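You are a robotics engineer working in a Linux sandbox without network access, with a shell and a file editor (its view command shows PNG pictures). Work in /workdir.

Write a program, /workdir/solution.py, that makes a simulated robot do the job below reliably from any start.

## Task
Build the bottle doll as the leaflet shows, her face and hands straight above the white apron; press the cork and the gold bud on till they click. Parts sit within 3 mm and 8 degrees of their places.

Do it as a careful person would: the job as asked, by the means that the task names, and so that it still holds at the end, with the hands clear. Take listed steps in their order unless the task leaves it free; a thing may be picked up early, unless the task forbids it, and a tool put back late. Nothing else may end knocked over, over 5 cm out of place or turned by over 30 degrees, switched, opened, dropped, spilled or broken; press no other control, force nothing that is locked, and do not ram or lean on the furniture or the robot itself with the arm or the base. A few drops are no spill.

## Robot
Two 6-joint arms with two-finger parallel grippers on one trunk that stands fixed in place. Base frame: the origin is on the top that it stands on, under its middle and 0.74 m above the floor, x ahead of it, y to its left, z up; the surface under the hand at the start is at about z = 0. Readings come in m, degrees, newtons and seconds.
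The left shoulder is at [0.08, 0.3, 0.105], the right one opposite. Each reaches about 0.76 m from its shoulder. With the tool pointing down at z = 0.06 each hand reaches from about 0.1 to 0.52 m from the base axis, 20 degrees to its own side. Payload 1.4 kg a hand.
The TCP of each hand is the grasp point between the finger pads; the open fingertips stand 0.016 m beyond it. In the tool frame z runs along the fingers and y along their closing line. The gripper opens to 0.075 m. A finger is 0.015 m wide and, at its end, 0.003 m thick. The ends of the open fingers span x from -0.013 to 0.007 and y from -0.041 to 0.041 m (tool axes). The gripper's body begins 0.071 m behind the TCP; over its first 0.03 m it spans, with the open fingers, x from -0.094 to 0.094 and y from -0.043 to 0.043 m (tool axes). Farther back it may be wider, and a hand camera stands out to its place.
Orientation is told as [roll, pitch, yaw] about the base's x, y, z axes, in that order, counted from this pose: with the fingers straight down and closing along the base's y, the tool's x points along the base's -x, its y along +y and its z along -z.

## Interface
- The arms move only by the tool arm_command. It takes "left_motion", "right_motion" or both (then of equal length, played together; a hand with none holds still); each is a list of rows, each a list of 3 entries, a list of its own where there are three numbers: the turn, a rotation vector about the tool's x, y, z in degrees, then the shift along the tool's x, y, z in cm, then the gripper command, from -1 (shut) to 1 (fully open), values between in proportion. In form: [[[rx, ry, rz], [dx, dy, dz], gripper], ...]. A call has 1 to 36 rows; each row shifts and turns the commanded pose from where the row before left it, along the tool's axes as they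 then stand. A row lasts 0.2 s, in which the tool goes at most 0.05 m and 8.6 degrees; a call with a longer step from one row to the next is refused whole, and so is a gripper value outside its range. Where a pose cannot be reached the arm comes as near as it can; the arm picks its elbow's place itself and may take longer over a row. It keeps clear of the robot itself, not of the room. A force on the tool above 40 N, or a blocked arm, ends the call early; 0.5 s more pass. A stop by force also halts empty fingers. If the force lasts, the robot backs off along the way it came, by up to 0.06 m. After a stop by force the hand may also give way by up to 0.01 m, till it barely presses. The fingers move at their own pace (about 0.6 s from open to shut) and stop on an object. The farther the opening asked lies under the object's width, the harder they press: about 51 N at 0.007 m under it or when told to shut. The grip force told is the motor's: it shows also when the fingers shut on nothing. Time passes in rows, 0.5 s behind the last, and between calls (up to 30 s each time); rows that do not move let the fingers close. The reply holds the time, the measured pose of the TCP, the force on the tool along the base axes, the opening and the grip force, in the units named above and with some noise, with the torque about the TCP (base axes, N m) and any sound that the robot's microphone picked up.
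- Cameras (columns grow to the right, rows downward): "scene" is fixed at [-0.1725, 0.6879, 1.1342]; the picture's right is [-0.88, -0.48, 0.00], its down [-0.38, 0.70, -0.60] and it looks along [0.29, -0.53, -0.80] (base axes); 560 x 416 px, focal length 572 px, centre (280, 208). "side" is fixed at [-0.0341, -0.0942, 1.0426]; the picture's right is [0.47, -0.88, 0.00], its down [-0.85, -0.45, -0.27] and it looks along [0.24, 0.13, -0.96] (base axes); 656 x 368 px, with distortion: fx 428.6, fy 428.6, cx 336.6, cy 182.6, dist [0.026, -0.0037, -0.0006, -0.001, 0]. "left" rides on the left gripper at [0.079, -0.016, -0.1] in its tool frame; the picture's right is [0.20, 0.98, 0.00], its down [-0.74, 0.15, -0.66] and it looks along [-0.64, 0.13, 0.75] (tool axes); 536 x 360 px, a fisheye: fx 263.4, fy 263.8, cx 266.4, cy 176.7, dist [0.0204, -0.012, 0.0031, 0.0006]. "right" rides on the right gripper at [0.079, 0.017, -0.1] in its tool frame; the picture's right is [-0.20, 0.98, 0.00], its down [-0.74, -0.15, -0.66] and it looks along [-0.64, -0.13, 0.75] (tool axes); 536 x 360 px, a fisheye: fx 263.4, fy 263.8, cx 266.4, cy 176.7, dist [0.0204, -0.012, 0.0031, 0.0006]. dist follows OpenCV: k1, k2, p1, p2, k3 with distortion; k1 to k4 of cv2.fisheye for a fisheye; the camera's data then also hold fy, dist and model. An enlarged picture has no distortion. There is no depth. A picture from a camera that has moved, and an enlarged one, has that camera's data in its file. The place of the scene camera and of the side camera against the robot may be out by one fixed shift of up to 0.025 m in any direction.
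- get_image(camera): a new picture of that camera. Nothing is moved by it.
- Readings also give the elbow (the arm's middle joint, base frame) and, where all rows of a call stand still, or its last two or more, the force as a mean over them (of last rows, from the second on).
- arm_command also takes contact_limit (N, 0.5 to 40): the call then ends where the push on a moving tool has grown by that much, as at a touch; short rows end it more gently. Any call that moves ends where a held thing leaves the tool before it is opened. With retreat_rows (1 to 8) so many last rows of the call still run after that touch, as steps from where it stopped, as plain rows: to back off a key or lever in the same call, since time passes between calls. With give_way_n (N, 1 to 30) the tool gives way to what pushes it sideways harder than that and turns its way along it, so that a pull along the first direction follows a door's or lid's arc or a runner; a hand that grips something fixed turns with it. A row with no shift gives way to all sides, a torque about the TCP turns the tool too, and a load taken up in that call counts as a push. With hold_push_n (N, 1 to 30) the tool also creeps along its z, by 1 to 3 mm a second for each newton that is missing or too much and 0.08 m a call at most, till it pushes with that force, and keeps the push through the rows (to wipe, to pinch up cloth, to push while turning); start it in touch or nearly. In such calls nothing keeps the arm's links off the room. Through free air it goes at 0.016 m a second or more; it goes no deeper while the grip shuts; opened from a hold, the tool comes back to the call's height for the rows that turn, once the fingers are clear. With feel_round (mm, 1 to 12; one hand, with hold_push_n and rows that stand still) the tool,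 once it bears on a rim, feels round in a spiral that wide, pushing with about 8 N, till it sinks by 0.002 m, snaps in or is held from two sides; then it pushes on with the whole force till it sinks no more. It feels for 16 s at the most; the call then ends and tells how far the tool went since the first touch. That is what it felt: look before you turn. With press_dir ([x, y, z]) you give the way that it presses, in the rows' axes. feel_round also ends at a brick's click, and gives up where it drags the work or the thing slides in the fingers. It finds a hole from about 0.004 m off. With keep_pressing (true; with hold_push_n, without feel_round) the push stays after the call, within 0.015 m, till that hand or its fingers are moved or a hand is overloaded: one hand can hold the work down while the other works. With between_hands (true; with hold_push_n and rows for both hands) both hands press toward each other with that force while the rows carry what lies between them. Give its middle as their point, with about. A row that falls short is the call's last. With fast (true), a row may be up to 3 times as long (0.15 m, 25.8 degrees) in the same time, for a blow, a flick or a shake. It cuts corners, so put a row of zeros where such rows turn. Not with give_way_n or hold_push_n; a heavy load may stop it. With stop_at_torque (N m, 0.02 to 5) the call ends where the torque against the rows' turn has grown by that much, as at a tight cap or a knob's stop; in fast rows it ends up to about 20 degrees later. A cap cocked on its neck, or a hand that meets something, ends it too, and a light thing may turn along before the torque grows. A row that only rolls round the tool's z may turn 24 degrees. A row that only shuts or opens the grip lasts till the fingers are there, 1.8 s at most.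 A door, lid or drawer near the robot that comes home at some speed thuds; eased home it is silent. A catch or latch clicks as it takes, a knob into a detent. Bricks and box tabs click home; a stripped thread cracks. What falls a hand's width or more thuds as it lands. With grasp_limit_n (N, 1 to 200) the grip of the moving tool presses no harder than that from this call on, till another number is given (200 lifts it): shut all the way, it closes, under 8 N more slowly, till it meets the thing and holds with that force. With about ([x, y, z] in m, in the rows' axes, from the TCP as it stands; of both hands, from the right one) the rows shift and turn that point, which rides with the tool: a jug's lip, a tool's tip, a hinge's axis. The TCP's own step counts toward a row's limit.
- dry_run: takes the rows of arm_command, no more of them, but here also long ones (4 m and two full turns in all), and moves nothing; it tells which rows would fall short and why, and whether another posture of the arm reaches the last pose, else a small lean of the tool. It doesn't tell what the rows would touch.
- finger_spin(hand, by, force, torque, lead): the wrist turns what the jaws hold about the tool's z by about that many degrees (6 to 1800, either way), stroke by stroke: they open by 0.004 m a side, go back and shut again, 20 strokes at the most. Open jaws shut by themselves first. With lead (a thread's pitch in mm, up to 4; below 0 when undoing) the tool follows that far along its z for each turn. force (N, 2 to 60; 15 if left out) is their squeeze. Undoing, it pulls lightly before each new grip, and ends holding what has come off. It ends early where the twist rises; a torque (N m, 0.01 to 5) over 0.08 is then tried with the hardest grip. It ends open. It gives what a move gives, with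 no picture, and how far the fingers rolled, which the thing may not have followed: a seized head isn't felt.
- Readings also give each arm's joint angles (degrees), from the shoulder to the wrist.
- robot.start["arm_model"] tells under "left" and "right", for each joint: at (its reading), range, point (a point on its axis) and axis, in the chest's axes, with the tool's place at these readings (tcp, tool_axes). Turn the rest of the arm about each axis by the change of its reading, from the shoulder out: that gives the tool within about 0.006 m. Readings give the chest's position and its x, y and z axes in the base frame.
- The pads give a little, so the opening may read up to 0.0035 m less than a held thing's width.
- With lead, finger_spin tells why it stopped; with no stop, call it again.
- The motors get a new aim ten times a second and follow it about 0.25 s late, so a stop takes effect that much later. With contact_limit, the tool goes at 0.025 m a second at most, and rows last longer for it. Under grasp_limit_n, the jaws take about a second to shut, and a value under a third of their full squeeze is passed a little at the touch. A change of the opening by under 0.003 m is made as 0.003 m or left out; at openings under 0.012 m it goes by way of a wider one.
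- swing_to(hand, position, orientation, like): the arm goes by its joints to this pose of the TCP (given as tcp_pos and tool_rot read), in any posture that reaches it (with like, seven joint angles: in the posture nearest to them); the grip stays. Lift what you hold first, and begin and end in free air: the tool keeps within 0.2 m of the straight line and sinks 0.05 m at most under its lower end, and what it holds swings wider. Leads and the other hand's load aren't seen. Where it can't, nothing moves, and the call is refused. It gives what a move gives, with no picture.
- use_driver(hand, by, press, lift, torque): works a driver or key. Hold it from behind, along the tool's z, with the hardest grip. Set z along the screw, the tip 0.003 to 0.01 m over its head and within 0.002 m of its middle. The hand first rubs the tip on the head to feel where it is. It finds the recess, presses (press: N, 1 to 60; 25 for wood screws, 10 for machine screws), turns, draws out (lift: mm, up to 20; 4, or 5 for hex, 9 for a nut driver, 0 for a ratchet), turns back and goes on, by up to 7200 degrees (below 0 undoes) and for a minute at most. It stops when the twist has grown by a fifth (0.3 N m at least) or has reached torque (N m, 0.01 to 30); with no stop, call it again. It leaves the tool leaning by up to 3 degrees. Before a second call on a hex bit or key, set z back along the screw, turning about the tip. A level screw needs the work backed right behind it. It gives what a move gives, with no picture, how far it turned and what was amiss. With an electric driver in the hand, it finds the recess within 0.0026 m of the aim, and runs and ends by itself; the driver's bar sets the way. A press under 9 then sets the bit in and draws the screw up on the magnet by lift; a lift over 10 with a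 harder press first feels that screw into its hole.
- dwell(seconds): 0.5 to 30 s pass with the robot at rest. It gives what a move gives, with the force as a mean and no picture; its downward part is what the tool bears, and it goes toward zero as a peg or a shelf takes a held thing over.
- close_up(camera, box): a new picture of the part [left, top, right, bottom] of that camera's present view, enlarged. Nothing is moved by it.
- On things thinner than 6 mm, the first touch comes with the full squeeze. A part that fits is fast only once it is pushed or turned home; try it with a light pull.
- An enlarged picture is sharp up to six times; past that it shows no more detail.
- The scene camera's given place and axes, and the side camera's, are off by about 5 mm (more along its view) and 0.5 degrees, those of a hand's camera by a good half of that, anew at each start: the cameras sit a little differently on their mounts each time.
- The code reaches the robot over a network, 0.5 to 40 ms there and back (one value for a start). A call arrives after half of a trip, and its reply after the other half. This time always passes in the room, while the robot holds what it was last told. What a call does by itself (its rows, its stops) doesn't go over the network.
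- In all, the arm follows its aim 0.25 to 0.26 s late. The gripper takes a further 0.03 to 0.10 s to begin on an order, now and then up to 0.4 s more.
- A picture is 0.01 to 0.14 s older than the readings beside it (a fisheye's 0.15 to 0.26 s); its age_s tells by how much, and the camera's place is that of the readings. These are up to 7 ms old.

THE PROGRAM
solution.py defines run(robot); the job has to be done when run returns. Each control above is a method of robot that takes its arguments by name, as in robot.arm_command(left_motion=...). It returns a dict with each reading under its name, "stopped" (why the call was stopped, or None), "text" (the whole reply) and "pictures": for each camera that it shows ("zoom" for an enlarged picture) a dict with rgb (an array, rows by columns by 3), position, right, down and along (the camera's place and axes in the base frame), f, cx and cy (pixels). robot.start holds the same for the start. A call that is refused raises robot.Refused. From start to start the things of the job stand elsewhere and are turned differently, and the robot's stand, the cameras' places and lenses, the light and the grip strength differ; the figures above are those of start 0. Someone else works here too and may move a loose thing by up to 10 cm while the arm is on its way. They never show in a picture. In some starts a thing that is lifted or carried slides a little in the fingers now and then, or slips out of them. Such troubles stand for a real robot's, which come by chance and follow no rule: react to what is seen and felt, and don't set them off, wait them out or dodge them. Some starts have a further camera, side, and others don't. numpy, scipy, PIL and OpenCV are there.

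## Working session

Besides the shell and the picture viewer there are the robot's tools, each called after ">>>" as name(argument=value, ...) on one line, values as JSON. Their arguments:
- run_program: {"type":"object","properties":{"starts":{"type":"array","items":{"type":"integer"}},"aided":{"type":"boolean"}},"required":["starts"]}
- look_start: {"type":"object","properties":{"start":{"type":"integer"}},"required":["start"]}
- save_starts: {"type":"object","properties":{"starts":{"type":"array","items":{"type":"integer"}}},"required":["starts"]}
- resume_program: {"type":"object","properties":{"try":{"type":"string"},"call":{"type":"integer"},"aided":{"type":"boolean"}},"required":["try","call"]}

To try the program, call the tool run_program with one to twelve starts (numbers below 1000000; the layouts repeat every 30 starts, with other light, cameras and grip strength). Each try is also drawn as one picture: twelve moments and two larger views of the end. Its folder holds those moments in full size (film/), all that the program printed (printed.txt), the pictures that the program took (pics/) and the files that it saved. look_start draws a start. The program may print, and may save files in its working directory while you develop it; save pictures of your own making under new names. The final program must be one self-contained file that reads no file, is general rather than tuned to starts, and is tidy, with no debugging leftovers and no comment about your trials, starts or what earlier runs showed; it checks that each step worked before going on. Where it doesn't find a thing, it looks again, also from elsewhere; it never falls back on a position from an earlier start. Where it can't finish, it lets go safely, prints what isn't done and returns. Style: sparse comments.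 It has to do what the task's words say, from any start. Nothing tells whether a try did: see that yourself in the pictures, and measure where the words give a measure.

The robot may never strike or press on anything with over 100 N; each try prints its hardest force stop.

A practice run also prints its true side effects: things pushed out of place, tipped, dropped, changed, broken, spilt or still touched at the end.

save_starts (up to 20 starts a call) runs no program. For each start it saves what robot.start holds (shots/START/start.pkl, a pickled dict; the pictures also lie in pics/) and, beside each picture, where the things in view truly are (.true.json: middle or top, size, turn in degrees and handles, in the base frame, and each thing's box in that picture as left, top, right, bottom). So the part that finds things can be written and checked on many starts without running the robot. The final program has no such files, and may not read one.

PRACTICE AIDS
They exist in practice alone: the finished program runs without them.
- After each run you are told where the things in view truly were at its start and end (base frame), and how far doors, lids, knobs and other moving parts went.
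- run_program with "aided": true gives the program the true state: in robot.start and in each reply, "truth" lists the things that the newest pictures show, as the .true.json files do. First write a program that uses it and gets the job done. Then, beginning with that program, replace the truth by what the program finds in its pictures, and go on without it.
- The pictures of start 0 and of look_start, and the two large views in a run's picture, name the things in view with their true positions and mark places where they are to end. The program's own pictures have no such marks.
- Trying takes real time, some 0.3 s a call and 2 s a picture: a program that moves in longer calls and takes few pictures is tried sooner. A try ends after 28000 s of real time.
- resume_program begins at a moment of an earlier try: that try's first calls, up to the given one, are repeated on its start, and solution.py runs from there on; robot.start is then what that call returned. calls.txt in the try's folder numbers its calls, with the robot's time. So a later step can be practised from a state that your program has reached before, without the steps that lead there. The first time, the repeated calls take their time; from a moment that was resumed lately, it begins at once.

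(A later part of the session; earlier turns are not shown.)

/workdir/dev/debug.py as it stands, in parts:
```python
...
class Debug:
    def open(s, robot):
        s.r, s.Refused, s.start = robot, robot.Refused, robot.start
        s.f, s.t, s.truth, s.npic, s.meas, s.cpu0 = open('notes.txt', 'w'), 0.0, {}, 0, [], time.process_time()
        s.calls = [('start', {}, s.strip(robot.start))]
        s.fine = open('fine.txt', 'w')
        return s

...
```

```bash
cd /workdir && C=3 S=500 python3 dev/show.py 012_start12 75r 75 77 012_start29 && cat src/d_fit.py src/f_scene.py
```

```text
# ---------------------------------------------------------------- fitting shapes to pictures

def features(rgb):
    rgb = np.asarray(rgb, np.float32)
    r, g, b = np.moveaxis(rgb, -1, 0)
    level = rgb.mean(-1) + 14
    return np.stack([np.log(level), (r - g) / level, (0.5 * (r + g) - b) / level], -1)


PAINTS = np.array(list(COLOURS.values()) + [(5, 0.1, 0.1, 99, 99, 99)], np.float32)
HUES = unit(PAINTS[:, 1:3]).astype(np.float32)
CONTRAST = np.array([0.7, 1.0, 1.0], np.float32)


def likeness(F, paint):
    p, hue = PAINTS[paint], HUES[paint]
    level, a, b = np.moveaxis(F - p[..., :3], -1, 0)
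    along, across = a * hue[..., 0] + b * hue[..., 1], b * hue[..., 0] - a * hue[..., 1]
    return np.exp(-0.5 * ((level / p[..., 3]) ** 2 + (along / p[..., 4]) ** 2 + (across / p[..., 5]) ** 2))


def sample(pic, uv, blur):
    """Colours at uv, after a Gaussian blur of about that many pixels."""
    level = int(np.clip(np.round(np.log2(max(blur, 0.1) / 0.7)), 0, 4))
    cache = pic.__dict__.setdefault("blurred", {})
    if level not in cache:
        cache[level] = cv2.GaussianBlur(pic.rgb.astype(np.float32) * pic.gain, (0, 0), 0.7 * 2 ** level)
    uv = np.clip(uv, -9999, 9999).astype(np.float32)
    return cv2.remap(cache[level], uv[..., 0], uv[..., 1], cv2.INTER_LINEAR, borderMode=cv2.BORDER_REPLICATE)


def in_view(pic, X, covers, border=3):
    """Which camera-frame points are in the picture and not behind any of the covers (shape, pose)."""
    seen = pic.holds(pic.project(X), border) & (X[:, 2] > 10)
    for shape, T in covers:
        back = inv(T)
        i = np.flatnonzero(seen)
        seen[i] = ~shape.blocks(back[:3, 3], apply(back, X[i]), 1.5 if isinstance(shape, Solid) else 0.7)
    return seen


def edge_candidates(pic, X, m, inner, outer, reach):
    """Offsets along m at which the picture shows an edge like the expected one, and their weights."""
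    here = pic.project(X)
    per_mm = pic.project(X + 0.1 * m) * 10 - here * 10
    scale = norm(per_mm)
    step = np.maximum(reach / 10, 0.7 / scale)
    k = np.arange(-13, 14)
    uv = here[:, None] + per_mm[:, None] * (step[:, None] * k)[..., None]
    rgb = sample(pic, uv, 0.5 * np.median(step * scale))
    F = features(rgb)
    slope = norm(rgb[:, 2:] - rgb[:, :-2])
    before, peak, after = slope[:, 1:-3], slope[:, 2:-2], slope[:, 3:-1]
    shift = np.clip(0.5 * (before - after) / np.minimum(before + after - 2 * peak, -1e-3), -0.5, 0.5)
    contrast = norm((F[:, 5:-1] - F[:, 1:-5]) * CONTRAST)
    inside = np.maximum(likeness(F[:, 1:-5], inner[:, None]), likeness(F[:, :-6], inner[:, None]))
    known = (outer != ANY)[:, None]
    beyond = np.where(known, np.maximum(likeness(F[:, 5:-1], outer[:, None]), likeness(F[:, 6:], outer[:, None])), 1)
    weight = contrast ** 2 / (contrast ** 2 + 0.12 ** 2) * (0.08 + 0.92 * np.sqrt(inside)) * (0.08 + 0.92 * np.sqrt(beyond))
    wrong_way = (inner != outer)[:, None] & (inner != ANY)[:, None]
    wrong_way = wrong_way & (likeness(F[:, 5:-1], inner[:, None]) > 1.5 * inside + 0.05)
    weight *= (peak >= before) & (peak > after) & pic.holds(uv[:, 3:-3], 2)
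    return (k[3:-3] + shift) * step[:, None], weight * np.where(wrong_way, 0.3, 1), 1 / scale


class Fit:
    """A pose T in the camera frame; the picture asks for a twist d about it with root @ d = rest."""

    def __init__(self, T, root=None, rest=None, score=0.0, count=0):
        self.T, self.root, self.rest, self.score, self.count = T, root, rest, score, count


def refine(shape, pic, T, reaches, covers=(), prior=None, most=400):
    """Pulls the shape's edges onto the picture's. prior is a pose with the root of its information."""
    fit = Fit(T)
    for reach in reaches:
        X, m, inner, outer = shape.outline(inv(T)[:3, 3], most)
        seen = in_view(pic, apply(T, X), covers)
        if seen.sum() < 12:
            return Fit(T)
        X, m, inner, outer = X[seen], m[seen], inner[seen], outer[seen]
        offset, weight, pixel = edge_candidates(pic, apply(T, X), m @ T[:3, :3].T, inner, outer, reach)
        J, rows = np.c_[m, np.cross(X, m)], np.arange(len(X))
        floor = 0.06 + 0.5 * pixel + 0.002 * shape.radius
        H0, g0 = np.diag([1e-3] * 3 + [4.0] * 3), np.zeros(6)
        if prior is not None:
            H0, g0 = H0 + prior[1].T @ prior[1], prior[1].T @ prior[1] @ untwist(inv(T) @ prior[0])
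        d = np.zeros(6)
        for width in reach * np.array([0.7, 0.5, 0.35, 0.25, 0.18, 0.12]):
            sigma = np.maximum(width, floor)
            miss = offset - (J @ d)[:, None]
            match = weight * np.exp(-0.5 * (miss / sigma[:, None]) ** 2)
            best = match.argmax(1)
            match = match[rows, best]
            w = match / (match + 0.15) / sigma ** 2 * min(1, 120 / len(X))
            H, g = (J.T * w) @ J, (J.T * w) @ offset[rows, best]
            d = np.linalg.solve(H + H0, g + g0)
        T = T @ twist(d)
        values, vectors = np.linalg.eigh(H)
        root = (vectors * np.sqrt(np.maximum(values, 1e-9))).T
        rest = vectors.T @ (g - H @ d) / np.sqrt(np.maximum(values, 1e-9))
        worth = np.where(inner == outer, 0.35, 1)
        fit = Fit(T, root, rest, float(match @ worth / worth.sum()), len(X))
        fit.points = X, m, offset[rows, best] - J @ d, match
    return fit


def apron_turn(pic, T, covers):
    """How far the bottle at pose T has to be turned for its apron to match the picture, and the doubt in that."""
    turns = spaced(-180, 178, 2) * DEG
    z, angle = grid(spaced(20, 64, 4), turns)
    N = np.c_[np.cos(angle), np.sin(angle), 0 * angle]
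    X = apply(T, N * dress_radius(z)[:, None] + np.outer(z, EZ))
    facing = -np.sum(N @ T[:3, :3].T * unit(X), -1)
    seen = np.flatnonzero((facing > 0.3) & in_view(pic, X, covers))
    if len(seen) < 40:
        return 0.0, 0.0
    F = features(sample(pic, pic.project(X[seen])[None], 1.4))[0]
    white = np.clip((0.3 - F[:, 1]) / 0.12, -1, 1) * facing[seen]
    agreement = (np.abs(wrap(angle[seen] - turns[:, None])) < half_apron(z[seen])) @ white
    if agreement[len(turns) // 2] > agreement.max() - 25:
        return 0.0, 0.0
    likely = turns[agreement > agreement.max() - 6]
    middle = np.angle(np.exp(1j * likely).sum())
    return middle, 3 * DEG + wrap(likely - middle).std()


def paint_score(shape, pic, T, covers=(), most=500):
    """How well the picture's colours agree with the shape's paints at pose T."""
    X, paint = shape.facing(inv(T)[:3, 3], most)
    X = apply(T, X)
    seen = in_view(pic, X, covers) & (paint != ANY)
    if seen.sum() < 8:
        return 0.0
    F = features(sample(pic, pic.project(X[seen])[None], 1.4))[0]
    return float(np.sqrt(likeness(F, paint[seen])).mean())


BOARDS = ("left board", "right board")
LEAFLET_ROOM = Solid([np.vstack([LEAFLET.V - 6 * EX, LEAFLET.V + 120 * EX])], "white")
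FAR = 30.0


def other(side):
    return "right" if side == "left" else "left"


def balls_at(X, radius):
    return np.c_[X, np.full(len(X), radius)]


def link_points(q, side):
    """Points along the forearm and wrist."""
    points = forward(q, side, True)[2]
    elbow, knuckle, wrist = (points[..., j, None, :] for j in (2, 3, 4))
    return np.concatenate([elbow + (knuckle - elbow) * np.linspace(0, 1, 7)[:, None], (knuckle + wrist) / 2, wrist], -2)


class Scene(Belief):
    """The belief with shapes: what covers what in a picture, and how much room a hand has."""

    def __init__(self, reply):
        self.kit = make_kit()
        super().__init__(reply)
        self.shapes = {name: part.shape for name, part in self.kit.items()}
        self.shapes.update({BOARDS[0]: BOARD, BOARDS[1]: BOARD, "leaflet": LEAFLET})
        self.floor = 135.0

    def loosen(self, name, sigma, about=(0, 0, 0)):
        super().loosen(name, sigma * [1, 1, 1, 1, 1, not (name in self.kit and self.kit[name].round)], about)

    def things(self):
        return [name for name in self.shapes if self.holder(name)]

    def holder(self, name):
        """The table or the hand that bears a thing; None if its place is unknown."""
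        while name not in (*SIDE, "table", None):
            name = self.parent.get(name)
        return name

    def carried(self, side):
        return [name for name in self.things() if self.holder(name) == side]

    def centre(self, name):
        return apply(self.where(name), [self.kit[name].centre])[0]

    def on_doll(self):
        return [name for name in self.kit if self.parent.get(name) == "bottle"]

    def spindle(self, name):
        """The neck or stem that a part goes on, and the doll's frame as that has it."""
        if self.kit[name].entry < STEM_TOP:
            return "bottle", self.where("bottle")
        return "cork", self.where("cork") @ pose(p=-NECK_TOP * EZ)

    def misfit(self, name):
        """How far a part is beside its place and above it, and how far it is tilted and turned."""
        T = inv(self.where("bottle")) @ self.where(name)
        return norm(T[:2, 3]), T[2, 3] - self.kit[name].seat, tilt_of(T), bearing(T[:3, 0]) * self.kit[name].faces

    def turn_doubt(self, name):
        J = self.trace(name)[1][5]
        return np.sqrt(J @ self.P @ J)

    def support(self, X):
        height = np.zeros(np.shape(X)[:-1])
        for name in BOARDS:
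            if name in self.parent:
                T = self.where(name)
                height[(np.abs((X - T[:3, 3]) @ T[:3, :2]) < BOARD.V.max(0)[:2]).all(-1)] = BOARD_TOP
        return height

    def above_ground(self, X):
        clear = X[..., 2] - self.floor
        for name, solid in zip(BOARDS + ("leaflet",), (BOARD, BOARD, LEAFLET_ROOM)):
            if name in self.parent:
                T = self.where(name)
                clear = np.minimum(clear, solid.distance((X - T[:3, 3]) @ T[:3, :3]))
        return clear

    def thing_balls(self, side, skip=()):
        """Balls (x, y, z, radius) that stand for everything on the table."""
        balls = [balls_at(np.outer(spaced(0, 600, 30), EZ), 58)]
        for name in self.things():
            if name in skip or self.holder(name) in SIDE and side in (None, self.holder(name)):
                continue
            shape, T = self.shapes[name], self.where(name)
            if name in self.kit:
                balls.append(balls_at(apply(T, shape.points[:int(60 + 4 * shape.radius)]), 1.0))
            else:
                edges = shape.creases[shape.creases[:, 2] > BOARD_TOP - 1, :3]
                balls.append(balls_at(apply(T, edges), 8 if name == "leaflet" else 0))
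            if name == "right board":
                balls.append(balls_at(apply(T, PEGS[:-2]), 3.5))
        return np.vstack(balls)

    def arm_balls(self, side, T=None):
        T = self.where(side) if T is None else T
        gap = self.gap[side] / 2
        hand = [[-1, y, 8, 12] for y in (gap, -gap)] + [[-10, y, -12, 20] for y in (gap, -gap)]
        hand += [[x, y, z, 30] for x, z in ((-18, -42), (-18, -72), (-50, -62), (-80, -72)) for y in (gap + 8, 0, -gap - 8)]
        hand += [[-44, 0, z, 40] for z in (-110, -150, -190)] + [[x, 0, -115, 28] for x in (0, 40, 85)]
        hand = np.array(hand, float)
        balls = np.vstack([np.c_[apply(T, hand[:, :3]), hand[:, 3]], balls_at(link_points(self.joints_for(side, T), side), 48)])
        return balls + [0, 0, 0, 8]

    def clearance(self, side, T, gap, balls, carrying=True, ground=True):
        """For each hand pose, the least distance from the ground and the balls, up to FAR."""
        hand = hand_shape(round(gap))
        corners, links = apply(T, hand.V), link_points(self.joints_for(side, T), side)
        own_foot = np.maximum(norm(corners[..., :2] - foot_of(side)[:2]) - 58, corners[..., 2] - 180)
        clear = np.minimum(own_foot.min(-1), FAR)
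        if ground:
            clear = np.minimum.reduce([clear, (self.above_ground(corners) - hand.V_padding).min(-1), self.above_ground(links).min(-1) - 45])
        coarse = np.vstack([balls[balls[:, 3] > 4], balls[balls[:, 3] <= 4][::12]])
        clear = np.minimum(clear, (norm(links[:, :, None] - coarse[:, :3]) - coarse[:, 3]).min((1, 2)) - 48)
        movers = [(hand, T)]
        for name in self.carried(side) if carrying else ():
            held = T @ inv(self.where(side)) @ self.where(name)
            clear = np.minimum(clear, self.above_ground(apply(held, self.shapes[name].points[:80])).min(-1))
            movers.append((self.shapes[name], held))
        for shape, poses in movers:
            X = apply(inv(poses), balls[:, :3])
            reach = (balls[:, 3] + FAR)[:, None]
            i, j = np.nonzero(((X > shape.V.min(0) - reach) & (X < shape.V.max(0) + reach)).all(-1))
            np.minimum.at(clear, i, shape.distance(X[i, j]) - balls[j, 3])
        return clear

    def covers(self, side, camera, skip=(), hands=True):
        back = inv(camera)
        covers = [(self.shapes[name], back @ self.where(name)) for name in self.things() if name not in skip]
        if hands:
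            covers += [(hand_shape(round(self.gap[s]), s != side), back @ self.where(s)) for s in SIDE]
        return covers

    def sight(self, side, name):
        """A thing's pose in a camera's frame, and how its twist depends on the state."""
        (camera, K), (T, J) = self.trace(side + " camera"), self.trace(name)
        M = inv(camera) @ T
        return M, J - adjoint(inv(M)) @ K

    def absorb(self, pic, name, shape, fit, gate=np.inf):
        M, J = self.sight(pic.camera, name)
        middle = fit.points[0].mean(0)
        ray = middle - inv(fit.T)[:3, 3]
        size = 1 + np.sqrt(np.mean(np.sum((fit.points[0] - middle) * fit.points[1], 1) ** 2))
        pixel = norm(ray) / pic.f[0]
        doubt = np.diag(spread(0.1 + 0.0003 * norm(ray) + 0.5 * pixel, 0.1 + 8 / shape.radius + 30 * pixel / size) ** 2)
        doubt[:3, :3] += np.outer(ray, ray) * (0.002 + (0.04 + 0.35 * pixel) / size) ** 2
        A = fit.root @ adjoint(pose(p=middle))
        miss = fit.rest - fit.root @ untwist(inv(fit.T) @ M)
        return self.update(fit.root @ J, miss, np.eye(6) + A @ doubt @ A.T, gate)

    def match(self, pic, shape, M, C, covers):
        """The best fit to the picture around pose M with covariance C."""
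        X, m = shape.outline(inv(M)[:3, 3], 100)[:2]
        if not len(X):
            return Fit(M)
        J = np.c_[m, np.cross(X, m)]
        wide = 2.5 * np.sqrt(np.percentile(np.einsum("ij,jk,ik->i", J, C, J), 70))
        middle = apply(M, [shape.middle])[0]
        fine = max(0.9, 3 * norm(middle) / pic.f[0])
        first = np.clip(wide, 1.5 * fine, max(0.3 * shape.radius if isinstance(shape, Solid) else 5, 2 * fine))
        reaches = np.r_[np.geomspace(first, fine, 2 + int(np.log(first / fine) / 0.6)), fine]
        prior = M, np.linalg.inv(np.linalg.cholesky(C))
        starts = [M]
        if wide > 1.5 * first:
            turns = np.arange(6) * np.pi / 3
            sideways = np.c_[np.cos(turns), np.sin(turns), 0 * turns] @ swing(EZ, middle).T
            starts += list(shifted(M, sideways * min(0.6 * wide, 2 * first)))
        if len(starts) > 1:
            M = max((refine(shape, pic, T, reaches[:2], covers, prior, 150) for T in starts), key=lambda f: f.score).T
        return refine(shape, pic, M, reaches, covers, prior)

    def measure(self, pic, name, moved=None):
        """Refines a thing's pose from a picture just taken. moved: how far it may have been pushed unnoticed."""
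        side, shape = pic.camera, self.shapes[name]
        covers = self.covers(side, self.where(side + " camera"), [name])
        M, J = self.sight(side, name)
        A = adjoint(pose(p=shape.middle))
        C = J @ self.P @ J.T + A @ np.diag(spread(0.25, 0.4) ** 2) @ A.T
        fit, loose = self.match(pic, shape, M, C, covers), False
        if moved is not None:
            second = self.match(pic, shape, M, C + A @ np.diag(moved ** 2) @ A.T, covers)
            if second.score > 1.12 * fit.score + 0.02:
                fit, loose = second, True
        if name == "bottle" and fit.score > 0.25 and not self.on_doll():
            turn, doubt = apron_turn(pic, fit.T, covers)
            if doubt:
                DBG.note("apron", turn / DEG, doubt / DEG)  #D
                self.recast(name, pose(rotz(turn + bearing((inv(M) @ fit.T)[:3, 0]))))
                self.loosen(name, doubt * np.r_[0 * EZ, EZ])
                fit = refine(shape, pic, fit.T @ pose(rotz(turn)), [2, 1, 1], covers)
        paint = paint_score(shape, pic, fit.T, covers) if name in self.kit else 1.2 * fit.score
        seen = fit.count >= 30 and fit.score > 0.2 and paint > 0.45
        surprise = -1  #D
        if seen:
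            if loose:
                self.loosen(name, moved, shape.middle)
            surprise = self.absorb(pic, name, shape, fit, 9)
            if surprise > 9 and moved is not None:
                self.loosen(name, moved, shape.middle)
                surprise = self.absorb(pic, name, shape, fit, 9)
            seen = surprise <= 9
        DBG.measured(self, pic, name, M, fit, paint, loose, surprise, seen)  #D
        return seen

    def measure_fingers(self, pic):
        side = pic.camera
        M, J = self.sight(side, side)
        shape = hand_shape(round(self.gap[side]), False)
        fit = self.match(pic, shape, M, J @ self.P @ J.T + np.diag(spread(0.3, 0.1) ** 2), ())
        DBG.measured(self, pic, "fingers", M, fit, 1, False, -1, fit.score > 0.25)  #D
        return fit.score > 0.25 and self.absorb(pic, side, shape, fit, 6) <= 6
```

View /tmp/a.png

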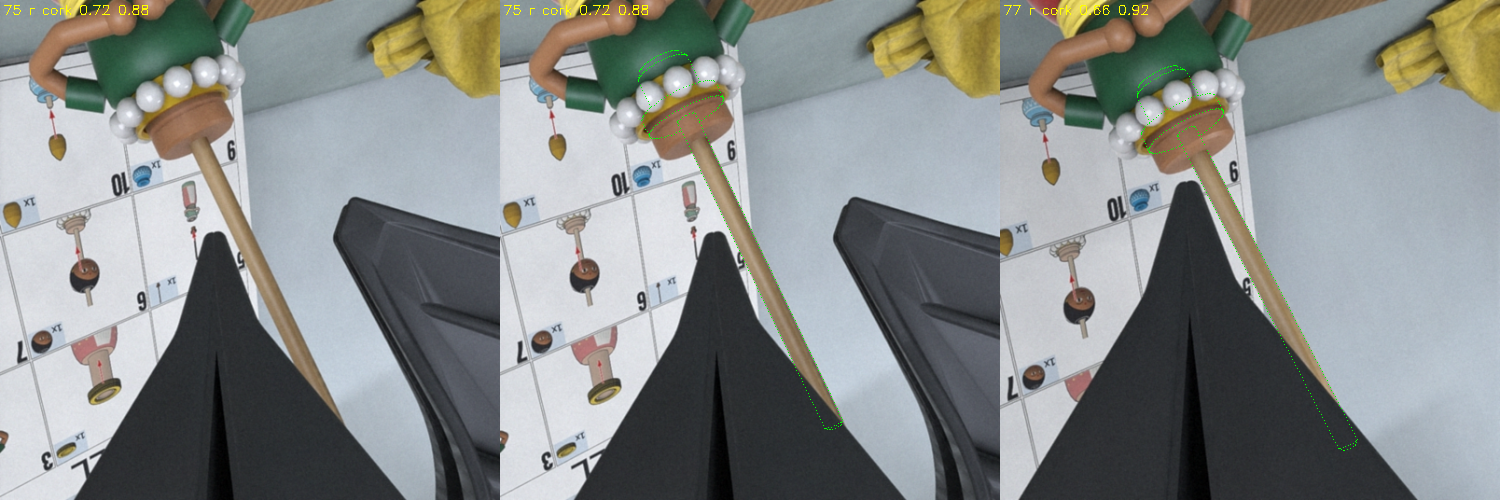

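```bash
cd /workdir && grep -h "lower\|aligned" runs/012_start12/fine.txt runs/012_start29/fine.txt | cut -c1-110 | head -64; sed -n 1,400p src/h_plan.py
```

```text
[108 215s c56] aligned sash watched True [  0.2  -0.2 132.3] lag [-1.3 -0.5  1.5] off[ 2.4 -0.4 -0.7] tilt 0.4
[109 216s c56] lower 129.3 1.7 [ 1.1 -0.6] lag [-0.5 -0.7 -0.2] [1.4, -0.5, 0.0]
[110 217s c56] lower 126.3 1.9 [0.7 0.2] lag [ 0.1 -0.  -2.1] [0.4, 0.4, 0.8]
[111 218s c56] lower 123.3 0.1 [0.4 0.6] lag [-0.5  0.3 -2.2] [0.1, 0.3, 0.2]
[112 219s c56] lower 120.3 -1.0 [0.1 0.3] lag [-0.1  1.1 -1.1] [-0.9, 0.9, -1.5]
[113 221s c56] lower 106.3 0.2 [ 0.1 -0.1] lag [-0.6  0.8 -1.3] [-0.3, -0.5, 0.0]
[114 224s c56] lower 92.3 0.6 [-0.1 -0.3] lag [-0.5  0.6 -1.9] [0.7, -0.3, -0.2]
[115 225s c56] lower 87.3 -0.1 [-0.2  0.3] lag [-0.7  1.  -1.8] [-0.2, 0.0, 1.1]
[116 226s c56] lower 82.3 -2.3 [-0.3 -0.3] lag [-0.5  0.9  0.5] [0.3, -0.8, 0.7]
[117 227s c56] lower 80.3 -0.2 [-0.1 -0.3] lag [-0.1  0.9  0.7] [0.1, 0.1, 0.3]
[150 274s c66] aligned bodice watched True [  0.4   0.  131.8] lag [ 0.9 -0.4 -0.1] off[ 1.9  0.4 -0.3] tilt 0
[151 275s c66] lower 128.8 -1.5 [0.8 0.9] lag [0.2 0.2 1.4] [2.0, -4.1, 4.7]
[152 276s c66] lower 125.8 -1.4 [ 0.2 -0.2] lag [0.8 0.6 2.8] [2.5, -3.9, 1.2]
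[153 277s c66] lower 122.8 -0.0 [0.4 0.4] lag [0.2 0.6 2.8] [1.0, -2.2, 0.4]
[154 279s c66] lower 108.8 0.2 [ 0.1 -0.3] lag [0.7 0.8 2.6] [0.9, -1.0, 0.6]
[155 281s c66] lower 94.8 1.8 [-0.2 -0.4] lag [ 0.3 -0.1  0.8] [-1.0, -1.0, 0.1]
[156 283s c66] lower 90.3 0.4 [-0.2  0.1] lag [0.5 0.2 0.3] [0.2, -1.5, 0.8]
[193 332s c73] aligned necklace watched True [  0.3   0.5 132.7] lag [-0.   0.5  1. ] off[2.4 0.3 0.1] tilt 0.
[194 332s c73] lower 129.7 1.2 [0.9 0.1] lag [-0.1  0.6 -0.3] [-0.9, -0.2, 1.4]
[195 334s c73] lower 126.7 -1.4 [ 0.5 -0.7] lag [0.8 0.7 1.1] [0.5, 0.0, 0.9]
[196 335s c73] lower 123.7 0.0 [-0.1 -0.8] lag [ 1.  -0.1  1. ] [0.3, -1.2, 1.4]
[197 336s c73] lower 120.7 -1.0 [-0.6  0.3] lag [1.3 0.6 2. ] [0.2, -0.3, 1.0]
[198 336s c73] lower 118.3 0.4 [0.3 0.3] lag [0.6 0.4 1.6] [-0.9, 0.8, -0.2]
[235 386s c83] aligned cork watched True [  0.3  -0.1 144.8] lag [ 0.6 -0.   3.4] off[ 2.4  1.6 -0. ] tilt 0.1
[236 386s c83] lower 141.8 2.8 [0.3 0.3] lag [0.5 0.3 0.6] [0.1, -0.2, 1.2]
[237 388s c83] lower 138.8 2.4 [-0.3  1. ] lag [-0.4  0.6 -1.8] [1.1, -0.5, 1.0]
[238 390s c83] lower 135.8 4.3 [-0.4  3. ] lag [-2.   2.5 -6.1] [-0.7, 0.0, 3.3]
[239 391s c83] lower 130.8 8.5 [0.1 5.8] lag [ -5.9   5.9 -14.3] [-0.8, 0.5, 2.8]
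[240 392s c83] lower 130 9.2 [-0.1  5.4] lag [ -6.2   6.3 -15.7] [-1.2, 0.2, 4.6]
[111 197s c53] aligned sash watched True [ -0.4  -0.1 130.8] lag [-0.  -1.1  3.8] off[ 2.9  0.2 -0.2] tilt 0.1
[112 198s c53] lower 127.8 2.8 [-0.1 -0.2] lag [ 0.1 -1.3  1. ] [-0.2, 0.9, 0.3]
[113 199s c53] lower 124.8 2.2 [0.1 0.6] lag [-0.1 -0.8 -1.2] [0.4, 0.5, 0.6]
[114 200s c53] lower 121.8 1.7 [0.7 0.5] lag [-0.6 -0.6 -2.8] [-0.1, 1.4, 0.5]
[115 202s c53] lower 107.8 -1.9 [ 0.6 -0.2] lag [-0.3 -0.5 -0.9] [-0.3, -0.2, -0.3]
[116 204s c53] lower 93.8 -0.4 [ 0.5 -0.2] lag [-0.2 -0.7 -0.5] [-0.7, -0.4, 1.2]
[117 206s c53] lower 88.8 -1.2 [ 0.  -0.2] lag [ 0.5 -0.3  0.7] [0.2, -1.3, -0.3]
[118 207s c53] lower 83.8 0.9 [ 0.1 -0.3] lag [ 0.4 -0.8 -0.2] [-0.6, -0.1, 0.5]
[119 208s c53] lower 80.3 0.2 [-0.7  0.1] lag [ 0.3 -0.6 -0.5] [-1.2, 0.7, 1.2]
[161 264s c63] aligned bodice watched True [  0.5  -0.7 132.3] lag [ 1.4 -1.8  3.1] off[ 1.6 -0.3 -0.7] tilt 0
[162 265s c63] lower 129.3 2.8 [ 0.6 -0.6] lag [ 1.9 -2.5  0.3] [-0.7, 0.3, 0.2]
[163 266s c63] lower 126.3 0.8 [1.  0.8] lag [ 1.6 -1.6 -0.6] [0.0, 0.5, 0.4]
[164 267s c63] lower 123.3 -0.8 [1.  0.5] lag [ 1.6 -0.7  0.2] [0.4, -0.1, 0.8]
[165 268s c63] lower 120.3 -3.3 [-0.8  0.1] lag [ 0.7 -1.1  3.4] [-1.4, 2.6, -2.8]
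[166 270s c63] lower 106.3 2.9 [-0.8 -0.1] lag [ 1.5 -0.8  0.5] [1.3, -0.7, 0.9]
[167 272s c63] lower 101.3 1.5 [-0.4  0.3] lag [ 1.3 -0.7 -0.9] [0.2, -0.6, 1.0]
[168 274s c63] lower 96.3 0.0 [ 0.4 -0.2] lag [ 0.7 -1.4 -1. ] [0.0, -1.6, 0.6]
[169 275s c63] lower 91.3 0.1 [ 0.4 -0.5] lag [ 1.2 -1.5 -1.1] [-1.0, -0.9, 1.0]
[170 276s c63] lower 90.3 0.0 [0.6 0.4] lag [ 1.1 -1.1 -1.1] [-1.6, 0.2, 2.8]
[233 378s c84] aligned necklace watched True [  0.3   0.1 131.5] lag [ 0.3 -1.4  1.4] off[ 1.7  1.8 -0.1] tilt
[234 378s c84] lower 128.5 1.5 [ 0.7 -1.1] lag [ 1.  -2.3 -0.1] [1.0, -1.2, 0.3]
[235 380s c84] lower 125.5 1.3 [ 0.4 -0.4] lag [ 1.4 -2.5 -1.4] [-0.1, 0.3, 0.9]
[236 381s c84] lower 122.5 0.0 [0.1 0. ] lag [ 2.2 -1.9 -1.4] [0.3, -1.1, 1.8]
[237 382s c84] lower 118.3 0.7 [0.5 0. ] lag [ 1.5 -2.5 -2.1] [0.2, 1.1, 1.6]
[274 432s c92] aligned cork watched True [ -0.    0.4 144.4] lag [ 1.8 -1.5  1.5] off[ 1.1 -0.  -0.4] tilt 0.1
[275 433s c92] lower 141.4 0.9 [-0.2  0.3] lag [ 1.4 -1.4  0.6] [0.2, -0.4, 0.6]
[276 434s c92] lower 138.4 3.2 [0.1 0.5] lag [ 1.3 -1.1 -2.6] [-0.5, -2.0, 2.3]
[277 436s c92] lower 135.4 4.8 [0.1 3.6] lag [-0.4  1.6 -7.4] [0.4, 0.4, 3.8]
[278 437s c92] lower 130.4 9.3 [-0.4  5.8] lag [ -4.2   5.  -16.4] [-0.4, 0.3, 4.0]
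[279 438s c92] lower 130 9.4 [-0.4  4.3] lag [ -3.5   5.7 -16.5] [1.6, -0.3, 5.6]
[313 487s c99] lower 130 0.4 [-0.6  0.5] lag [-0.9 -0.6  0.6] [0.9, 1.0, 0.5]
[349 533s c104] lower 130 0.2 [-0.4  0.5] lag [-2.   2.9  1.8] [1.8, -1.0, -0.1]
[383 584s c109] lower 130 0.2 [-0.4  0.8] lag [-0.3 -0.2  2.8] [1.3, -2.9, 0.1]
[415 628s c113] lower 130 0.2 [-0.7 -0.1] lag [-3.5 -2.6 -1. ] [-0.4, 0.1, 1.0]
[445 670s c119] lower 130 0.1 [-0.2 -0.1] lag [-2.  -0.9  0.5] [0.4, 0.1, 0.0]


# ---------------------------------------------------------------- planning

HOVER, STAND_OFF, LIFT = 16.0, 48.0, 32.0
FRONT = -140 * DEG


@lru_cache(maxsize=None)
def grips_on(part):
    """Tool poses in the part's frame, with a cost for gripping near the edge of the pads."""
    seats = [(7 - m, 16 - m, m) for m in (10, 8, 6.5, 5.2, 4.2, 3.3)] + [(-0.5, 16 - m, m) for m in (7, 5.5, 4.4)]
    seats = np.array([s for s in seats if s[2] > (4 if part.holds[0] > 8 else 0) and s[2] > (7.5 if part.holds[0] > 22 else 0)])
    slants = np.array([0, 28, -28, 50, -50] if "black" in part.paints else [0]) * DEG
    turn, slant, lean, height, k = grid(spaced(0, 345, 15) * DEG, slants, spaced(-180, 172.5, 7.5) * DEG, part.holds, range(len(seats)))
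    if "green" in part.paints:
        turn = np.where(np.sin(turn) >= 0, 1, -1) * np.pi / 2 + wrap(2 * turn + np.pi) / 4.5
    R = rotz(turn) @ rot(np.outer(slant, EX)) @ tool_rot(0, lean)
    x, z, margin = seats[k].T
    G = pose(R, np.outer(height, EZ) - x[:, None] * R[..., 0] - z[:, None] * R[..., 2])
    return G, 4 / margin + 0.3 * np.abs(slant) + 0.004 * (height - part.holds[0])


def own_room(part, G, gap):
    """For each grip, how far the hand keeps off the part itself with the fingers that far apart."""
    X = apply(inv(G), part.shape.points)
    i, j = np.nonzero((np.abs(X[..., 1]) > gap / 2 - 4) | (X[..., 2] < -50))
    room = np.full(len(G), 4.0)
    np.minimum.at(room, i, hand_shape(round(gap)).distance(X[i, j]))
    return room


def posture_cost(q):
    slack = slack_of(q)
    return np.where(slack > 3 * DEG, 4 * DEG / np.maximum(slack, 0.01) + 0.12 * (q[..., 4] ** 2 + q[..., 5] ** 2), np.inf)


def outward(side, point):
    return bearing(point - foot_of(side))


def backed(T, distances):
    return shifted(T, -np.multiply.outer(distances, T[:3, 2]))


def cheapest(cost, most):
    order = np.argsort(cost, axis=None)[:most]
    return order[np.isfinite(cost.ravel()[order])]


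class Planner:
    def __init__(self, scene):
        self.scene = scene

    def reachable(self, side, T, slack=2 * DEG):
        return (slack_of(self.scene.joints_for(side, T)) > slack).all()

    def view(self, side, point, distance, rise, azimuth=None, skip=(), avoid=(), gap=0):
        """A hand pose whose camera sees the point from about that distance, elevation and compass direction."""
        scene = self.scene
        turn, lean, bank, across = grid(spaced(-135, 135, 15), spaced(-40, 100, 7), [-25, 0, 25], [-0.4, 0, 0.4])
        R, mount = tool_rot(outward(side, point) + turn * DEG, lean * DEG, bank * DEG), scene.local[side + " camera"]
        rays = np.einsum("nij,nj->ni", R @ mount[:3, :3], unit(np.c_[across, -0.27 + 0 * across, 1 + 0 * across]))
        T = pose(R, point - distance * rays - R @ mount[:3, 3])
        q = scene.joints_for(side, T)
        cost = posture_cost(q) + 3 * np.abs(np.arcsin(-rays[:, 2]) - rise) + 0.25 * norm(q - scene.joints(side)) + 0.6 * np.abs(across)
        if azimuth is not None:
            cost += 1.5 * np.abs(wrap(bearing(rays)[:, None] - np.atleast_1d(azimuth))).min(1)
        lowest = (apply(T, hand_shape(round(gap)).V)[..., 2]).min(1)
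        cost[(lowest < max(scene.floor + 22, 62)) | (T[:, 0, 3] > (470 if scene.floor else 560))] = np.inf
        balls = np.vstack([scene.thing_balls(side), *[scene.arm_balls(other(side), H) for H in avoid]])
        covers = scene.covers(side, pose(), skip, False) + [(hand_shape(round(scene.gap[other(side)])), H) for H in avoid[:1]]
        probes = point + np.array([[0, 0, 0], [8, 0, 4], [-8, 0, 4], [0, 8, 4], [0, -8, 4]])
        for chunk in np.array_split(cheapest(cost, 900), 30):
            for i in chunk[scene.clearance(side, T[chunk], gap, balls) > 20] if len(chunk) else ():
                eye = (T[i] @ mount)[:3, 3]
                if not any(s.blocks(apply(inv(H), [eye])[0], apply(inv(H), probes), 0).any() for s, H in covers):
                    return T[i]
        return None

    def open_grips(self, side, name):
        """The grips on a part as it lies that the arm reaches without touching the ground, with their costs."""
        scene, part = self.scene, self.scene.kit[name]
        G, cost = grips_on(part)
        T = scene.where(name)
        keep = (G[:, :3, 2] @ T[2, :3] < (0.1 if name == "cork" or T[2, 3] > 60 else -0.5)) & (G[:, :3, 0] @ T[2, :3] < 0.75)
        G, cost, H = G[keep], cost[keep], T @ G[keep]
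        hand = hand_shape(round(part.width + 8))
        keep = (apply(H, hand.V)[..., 2] - hand.V_padding).min(1) > 1
        G, cost, H = G[keep], cost[keep], H[keep]
        cost = cost + posture_cost(scene.joints_for(side, H)) + 0.5 * np.abs(H[:, 2, 1])
        keep = np.isfinite(cost)
        G, cost, H = G[keep], cost[keep], H[keep]
        keep = (scene.above_ground(apply(H, hand.V)) - hand.V_padding).min(1, initial=FAR) > 1
        G, cost = G[keep], cost[keep]
        room = np.max([own_room(part, G, part.width + extra) for extra in (8, 22)], 0)
        keep = (own_room(part, G, part.width + 2.5) > -0.2) & (room > 2)
        return G[keep], (cost + 0.2 * (4 - room))[keep]

    def opening_for(self, side, name, H, held_at=None, extras=(22, 14, 8), least=1.0):
        """How wide the fingers can open around the part with the hand at H, or None if they can't get there."""
        scene, part = self.scene, self.scene.kit[name]
        path = backed(H, np.array([0, 12, 28, STAND_OFF]))
        G = inv(scene.where(name) if held_at is None else held_at) @ path[:1]
        if not self.reachable(side, path):
            return None
        balls = scene.thing_balls(side, [name])
        for extra in extras:
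            gap = round(part.width + extra)
            if own_room(part, G, gap)[0] > 1 + least and scene.clearance(side, path, gap, balls, False).min() > least:
                return gap
        return None

    def can_pick(self, side, name, G):
        H = self.scene.where(name) @ G
        return self.reachable(side, shifted(H, LIFT * EZ)) and self.opening_for(side, name, H) is not None

    def can_put(self, side, name, goal, G, rise):
        scene, H = self.scene, goal @ G
        path = shifted(H, np.outer(np.linspace(0, rise, 6), EZ))
        least = -3 if scene.parent[name] == side else 0.5
        if not self.reachable(side, path) or self.opening_for(side, name, H, goal, (14, 8), least) is None:
            return False
        return scene.clearance(side, path, scene.kit[name].width, scene.thing_balls(side, [name]), False).min() > least

    def best_move(self, side, name, G, cost, goals, rise):
        """The cheapest workable grip and goal; goals and cost have a row for each choice and a column for each grip."""
        H, held = goals @ G, self.scene.holder(name) == side
        cost = cost + np.maximum(*(posture_cost(self.scene.joints_for(side, shifted(H, h * EZ))) for h in (0, rise)))
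        if self.scene.kit[name].clicks and rise != LIFT:
            cost = cost + posture_cost(pushing(self.scene.joints_for(side, H), side, -24 * EZ))
        picks, tries = {}, 0
        for k in cheapest(cost, 4000):
            choice, i = divmod(k, len(G))
            if i not in picks:
                picks[i], tries = 3 * (held or self.can_pick(side, name, G[i])), tries + 1
            if picks[i] or held:
                if self.can_put(side, name, goals[choice, i], G[i], rise):
                    return cost[choice, i], G[i], goals[choice, i]
                picks[i], tries = picks[i] - 1, tries + 1
            if tries > 250:
                break
        return None

    def grips(self, side, name):
        if self.scene.parent[name] == side:
            return inv(self.scene.local[name])[None], np.zeros(1)
        return self.open_grips(side, name)

    def onto_doll(self, side, name):
        scene, part = self.scene, self.scene.kit[name]
        G, cost = self.grips(side, name)
        level = np.abs(G[:, 2, 1]) < 0.3
        G, cost = G[level], cost[level]
        seat = scene.spindle(name)[1] @ pose(p=part.seat * EZ)
        heading = outward(side, seat[:3, 3]) - bearing(seat[:3, 0]) - (bearing(G[:, :3, 1]) - np.pi / 2)
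        spins = 0 * heading[None] if part.faces else heading + spaced(-60, 60, 15)[:, None] * DEG
        if scene.parent[name] == "bottle":
            spins = 0 * heading[None] + (0 if part.faces else bearing(scene.local[name][:3, 0]))
            return self.best_move(side, name, G, cost, seat @ pose(rotz(spins)), 0)
        return self.best_move(side, name, G, cost, seat @ pose(rotz(spins)), part.entry - part.seat + HOVER)

    def room_at(self, X, skip):
        """How far each spot is from things and from steps in the ground."""
        balls = self.scene.thing_balls(None, skip)
        balls = balls[balls[:, 2] < 100][::2]
        return np.array([(norm(balls[:, :2] - x[:2]) - balls[:, 3]).min() for x in X])

    def work_spot(self):
        """A free spot on the table that both hands reach well."""
        X = np.stack(grid(spaced(240, 480, 10), spaced(-180, 180, 10), [0.0]), -1)
        room, reach = self.room_at(X, ["bottle"]), np.maximum(*(norm((X - foot_of(s))[:, :2]) for s in SIDE))
        cost = np.abs(reach - 390) / 100 + np.maximum(300 - X[:, 0], 0) / 100 + (np.maximum(85 - room, 0) / 40) ** 2
        cost[(self.scene.support(X) > 0) | (room < 36) | (self.scene.above_ground(X + 5 * EZ) < 4)] = np.inf
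        return X[cost.argmin()] if np.isfinite(cost.min()) else self.scene.where("bottle")[:3, 3]

    def bottle_move(self, side, spot):
        """Brings the bottle to the spot with its apron as nearly toward the right arm as one grip allows."""
        G, cost = self.grips(side, "bottle")
        yaws = spaced(-180, 172.5, 7.5) * DEG
        goals = np.repeat(pose(rotz(FRONT + yaws), spot)[:, None], len(G), 1)
        return self.best_move(side, "bottle", G, cost + 2.5 * np.maximum(np.abs(yaws) - 0.1, 0)[:, None], goals, LIFT)

    def turn_spots(self, side, name):
        X = np.stack(grid(spaced(190, 440, 10), spaced(-470, 420, 10), [0.0]), -1)
        reach = norm((X - foot_of(side))[:, :2])
        X, reach = X[(reach > 200) & (reach < 400)], reach[(reach > 200) & (reach < 400)]
        X[:, 2] = self.scene.support(X)
        room = self.room_at(X, [name])
        cost = np.abs(reach - 280) / 150 + (np.maximum(80 - room, 0) / 40) ** 2 + np.maximum(np.abs(X[:, 1]) - 380, 0) / 60
        if "bottle" in self.scene.parent and name != "bottle":
            cost += np.maximum(150 - norm((X - self.scene.where("bottle")[:3, 3])[:, :2]), 0) / 40
        cost[room < self.scene.kit[name].width / 2 + 8] = np.inf
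        spots = []
        while len(spots) < 3 and np.isfinite(cost.min()):
            spots.append(X[cost.argmin()])
            cost[norm(X - spots[-1]) < 70] = np.inf
        return spots

    def turn_over(self, side, name):
        """A grip, and a pose to set the part down in, that bring it nearest to standing the way it is needed."""
        scene, part = self.scene, self.scene.kit[name]
        G, grip_cost = self.grips(side, name)
        keep = np.argsort(grip_cost + np.random.default_rng(0).uniform(0, 0.5, len(G)))[:1500]
        G, grip_cost = G[keep], grip_cost[keep]
        turn, lean, bank = grid(spaced(-120, 120, 15), spaced(-45, 52.5, 7.5), spaced(-40, 40, 8))
        hand, doll = hand_shape(round(part.width + 8)), scene.where("bottle")
        for spot in self.turn_spots(side, name) if len(G) else ():
            away = outward(side, spot)
            R = tool_rot(away + turn * DEG, lean * DEG, bank * DEG)
            low = (R[:, 2] @ hand.V.T - hand.V_padding).min(1)
            arm_cost = posture_cost(scene.joints_for(side, pose(R, spot + 25 * EZ))) + np.where(low < -30, np.inf, 0)
            R, low, arm_cost = (a[np.isfinite(arm_cost)] for a in (R, low, arm_cost))
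            tilted = np.einsum("jab,ib->jia", R, G[:, 2, :3])
            tilt = np.arccos(np.clip(np.abs(tilted[..., 2]) if part.flips else tilted[..., 2], -1, 1))
            cost = 2 * tilt + 0.6 * np.clip(tilt - 0.25, 0, 1) * (1 - np.cos(bearing(tilted) - away))
            if part.faces:
                front = np.einsum("jab,ib->jia", R, G[:, 0, :3])
                wanted = bearing(doll[:3, 0]) + away - outward(side, doll[:3, 3])
                cost += 0.6 * np.maximum(np.abs(wrap(bearing(front) - wanted)) - 0.3, 0)
            ups, which = np.unique(R[:, 2].round(4), axis=0, return_inverse=True)
            bottom = np.array([(H @ ups.T).min(0) for H in apply(inv(G), part.shape.points[:200])]).T[which.ravel()]
            drop = np.maximum(bottom - low[:, None] + 1.3, 0.3)
            cost += np.where(drop < 6, 0.08 * drop, np.inf) + 0.5 * grip_cost + 0.5 * arm_cost[:, None]
            best = np.argsort(cost, 0)[:4]
            columns = np.arange(len(G))
            goals = pose(R[best]) @ inv(G)
            middle = goals[..., :3, :3] @ part.centre + goals[..., :3, 3]
            goals[..., :2, 3] += spot[:2] - middle[..., :2]
            goals[..., 2, 3] += spot[2] + (drop - bottom)[best, columns]
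            move = self.best_move(side, name, G, 2 * cost[best, columns], goals, LIFT)
            if move:
                return move
        return None
```

```bash
cd /workdir && awk -F'[][ ]' '$2>=606 && $2<=620' runs/012_start29/fine.txt | cut -c1-200; python3 - <<'E'
import pickle,numpy as np
np.set_printoptions(precision=1,suppress=True,linewidth=200)
L=pickle.load(open(f'/workdir/runs/012_start29/log.pkl','rb'))['calls']
print(L[286][2]['text'][:900])
for i in list(range(277,292))+list(range(614,620)):
    r=L[i][2];t={x['name']:x for x in r.get('truth',[])}
    c,bo=t.get('long-stemmed cork'),t.get('dress bottle')
    if c and bo and 'left_contact_force' in r: print(i,len(L[i][1].get('left_motion',[])),1000*(np.array(c['centre'])-bo['centre']),c['tilt'],bo['tilt'],r['left_contact_force'],r['left_ft_torque'],r['left_joint angles'],r['left_tool_rot'])
E
```

```text
[606 892s c142] gap 4.7
[607 892s c142]    see p134 l cork sc 0.39 n 80 pt 0.75 su 0.7 d 1.9 2.1 off[ 2.8 -0.3  0.1] tilt 2.4/0
[611 896s c142] lower 130 0.5 [0.  0.8] lag [-1.5  1.5  1.1] [0.3, -0.6, -0.7]
[613 899s c142] press 3.0 129.6 lag [-0.1 -0.6  0.4] [0.8, 0.0, 2.1] False 4.7
[614 900s c142] press 6.0 129.0 lag [-0.1 -1.   0.6] [1.4, -2.4, 5.0] False 4.7
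[615 901s c142] press 9.0 128.0 lag [-0.3 -1.   1. ] [-0.7, 0.4, 7.5] False 4.7
[616 903s c142] press 12.0 126.6 lag [ 1.2 -1.7  1.4] [-0.7, -1.3, 11.8] False 4.7
[617 904s c142] press 15.0 123.3 lag [ 1.7 -1.3  3.2] [0.2, 2.1, 15.8] False 4.7
[618 906s c142]   reply: stopped in row 4 (left hand): the arm was blocked; the commanded pose is now the measured one [('stops so far', 1), ('stopped in row 4 (left hand)', 'the arm was blocked; the 
[618 906s c142] SETBACK the left arm stopped: stopped in row 4 (left hand): the arm was blocked; the commanded pose is now the measured one
[619 907s c142]   reply: None [('stops so far', 1)]
[620 909s c142]   reply: None [('stops so far', 1)]
t: 448.2
left_tcp_pos: [0.2948, 0.0128, 0.1491]
left_tool_rot: [3.8, -45.0, -56.1]
left_contact_force: [2.1, -2.3, 16.3]
left_mean force: [1.45, -1.64, 16.48]
left_ft_torque: [-0.07, 0.04, -0.02]
left_finger_gap: 0.0047
left_gripper_force: 51.3
left_joint angles: [51.3, -8.7, 0.0, 116.2, 27.5, 90.4, -3.3]
left_elbow: [0.0479, 0.3159, 0.366]
right_tcp_pos: [0.2259, -0.0667, 0.1945]
right_tool_rot: [29.1, -51.5, 18.8]
right_contact_force: [0.4, 0.4, -0.3]
right_mean force: [0.34, -0.12, 0.61]
right_ft_torque: [-0.02, 0.02, 0.02]
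right_finger_gap: 0.0
right_gripper_force: 40.4
right_joint angles: [49.5, -37.5, 0.0, 130.9, 29.6, 86.1, 18.6]
right_elbow: [-0.031, -0.407, 0.3149]
left joints allow a turn about the tool's z of: [120.0, -130.0]
chest position: [0.0001, -0.0001, 0.1048]
chest axes: [[1.0, 0.0, 0.0002], [0.0, 1.0, 0.0], [-0.0002, 0.0, 1.0]]
heard: snap
277 5 [ -1.   0. 123.] 2 2 [0.4, 0.4, 3.8] [0.01, 0.05, 0.01] [50.9, -9.2, 0.0, 114.5, 27.1, 90.1, -3.5] [3.9, -47.5, -56.1]
278 6 [  0.   0. 123.] 3 3 [-0.4, 0.3, 4.0] [0.02, 0.08, 0.01] [50.9, -9.3, 0.0, 115.1, 25.9, 90.2, -3.5] [4.2, -48.2, -56.2]
279 2 [  0.   0. 122.] 3 2 [1.6, -0.3, 5.6] [0.05, 0.03, -0.02] [51.1, -9.6, 0.0, 115.5, 25.9, 90.3, -3.5] [4.2, -48.2, -56.4]
280 7 [ -1.   1. 122.] 3 2 [-0.1, -0.6, 1.2] [0.06, -0.01, 0.0] [51.0, -9.9, 0.0, 115.6, 26.0, 90.2, -3.5] [4.2, -48.2, -56.3]
281 4 [ -1.   1. 123.] 1 0 [0.5, -0.2, 1.0] [-0.07, -0.03, -0.01] [51.2, -9.2, 0.0, 114.1, 28.6, 90.4, -3.3] [3.9, -46.4, -56.0]
282 4 [ -2.   1. 122.] 1 0 [-0.2, 0.1, 5.5] [-0.03, -0.02, 0.05] [51.2, -9.0, 0.0, 114.2, 28.6, 90.4, -3.4] [3.9, -46.1, -56.0]
283 4 [ -1.   0. 119.] 1 0 [0.4, -1.7, 7.2] [-0.07, -0.02, 0.01] [51.2, -8.8, 0.0, 114.4, 28.6, 90.5, -3.3] [3.9, -45.6, -56.0]
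284 4 [ -2.   1. 118.] 1 0 [-0.1, 1.2, 10.8] [-0.11, -0.07, -0.04] [51.3, -9.0, 0.0, 115.2, 28.1, 90.5, -3.5] [4.0, -45.6, -56.2]
285 4 [ -2.   1. 117.] 1 0 [-0.8, 0.7, 15.5] [-0.09, -0.07, -0.03] [51.3, -9.0, 0.0, 115.6, 27.8, 90.4, -3.5] [4.0, -45.5, -56.2]
286 4 [  0.   1. 113.] 1 0 [2.1, -2.3, 16.3] [-0.07, 0.04, -0.02] [51.3, -8.7, 0.0, 116.2, 27.5, 90.4, -3.3] [3.8, -45.0, -56.1]
287 4 [ -1.   2. 113.] 2 0 [0.7, -1.5, 19.7] [0.03, 0.08, 0.0] [51.2, -8.9, 0.0, 117.6, 26.3, 90.4, -3.3] [3.7, -44.9, -55.9]
288 9 [ -2.   2. 113.] 2 0 [-0.8, 0.3, 2.4] [0.05, 0.09, 0.01] [50.9, -9.7, 0.0, 117.2, 25.1, 89.9, -3.6] [3.8, -47.3, -56.3]
289 3 [ -2.   2. 114.] 2 1 [-2.0, 0.5, -1.2] [0.03, -0.05, -0.02] [50.6, -10.4, 0.0, 117.9, 24.5, 89.5, -3.9] [3.8, -47.8, -56.5]
290 3 [ -1.   1. 113.] 2 0 [-0.7, -1.1, 0.0] [-0.05, -0.03, 0.03] [50.6, -10.4, 0.0, 117.9, 24.6, 89.5, -4.0] [3.9, -47.8, -56.5]
291 5 [ -1.   1. 113.] 2 0 [0.4, -0.5, -0.3] [0.0, -0.05, 0.01] [50.7, -10.8, 0.0, 117.7, 26.1, 89.5, -4.0] [3.7, -46.9, -56.5]
614 4 [  0.  -1. 114.] 2 0 [1.4, -2.4, 5.0] [-0.01, -0.01, 0.03] [50.6, -13.0, 0.0, 122.2, 19.4, 89.6, -3.3] [3.8, -51.3, -55.9]
615 4 [  1.  -1. 113.] 2 0 [-0.7, 0.4, 7.5] [-0.13, -0.03, -0.01] [50.6, -12.7, 0.0, 122.0, 19.6, 89.6, -3.4] [3.7, -51.0, -55.9]
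616 4 [  1.  -1. 113.] 1 0 [-0.7, -1.3, 11.8] [-0.04, -0.01, 0.0] [50.6, -12.9, 0.0, 122.3, 19.7, 89.6, -3.4] [3.7, -50.8, -55.9]
617 4 [  1.  -1. 113.] 1 0 [0.2, 2.1, 15.8] [-0.01, -0.04, -0.06] [50.9, -12.5, 0.0, 122.4, 19.7, 89.8, -3.3] [3.8, -50.2, -56.1]
618 4 [  0.  -1. 113.] 0 0 [-1.1, 1.7, 3.9] [0.07, 0.07, 0.03] [50.7, -13.1, 0.0, 123.2, 16.9, 90.0, -3.3] [4.3, -52.9, -56.2]
619 3 [  0.  -1. 113.] 0 0 [-0.3, 0.4, 2.8] [-0.02, 0.01, -0.01] [50.7, -13.1, 0.0, 123.2, 17.0, 90.0, -3.3] [4.3, -52.8, -56.2]
```

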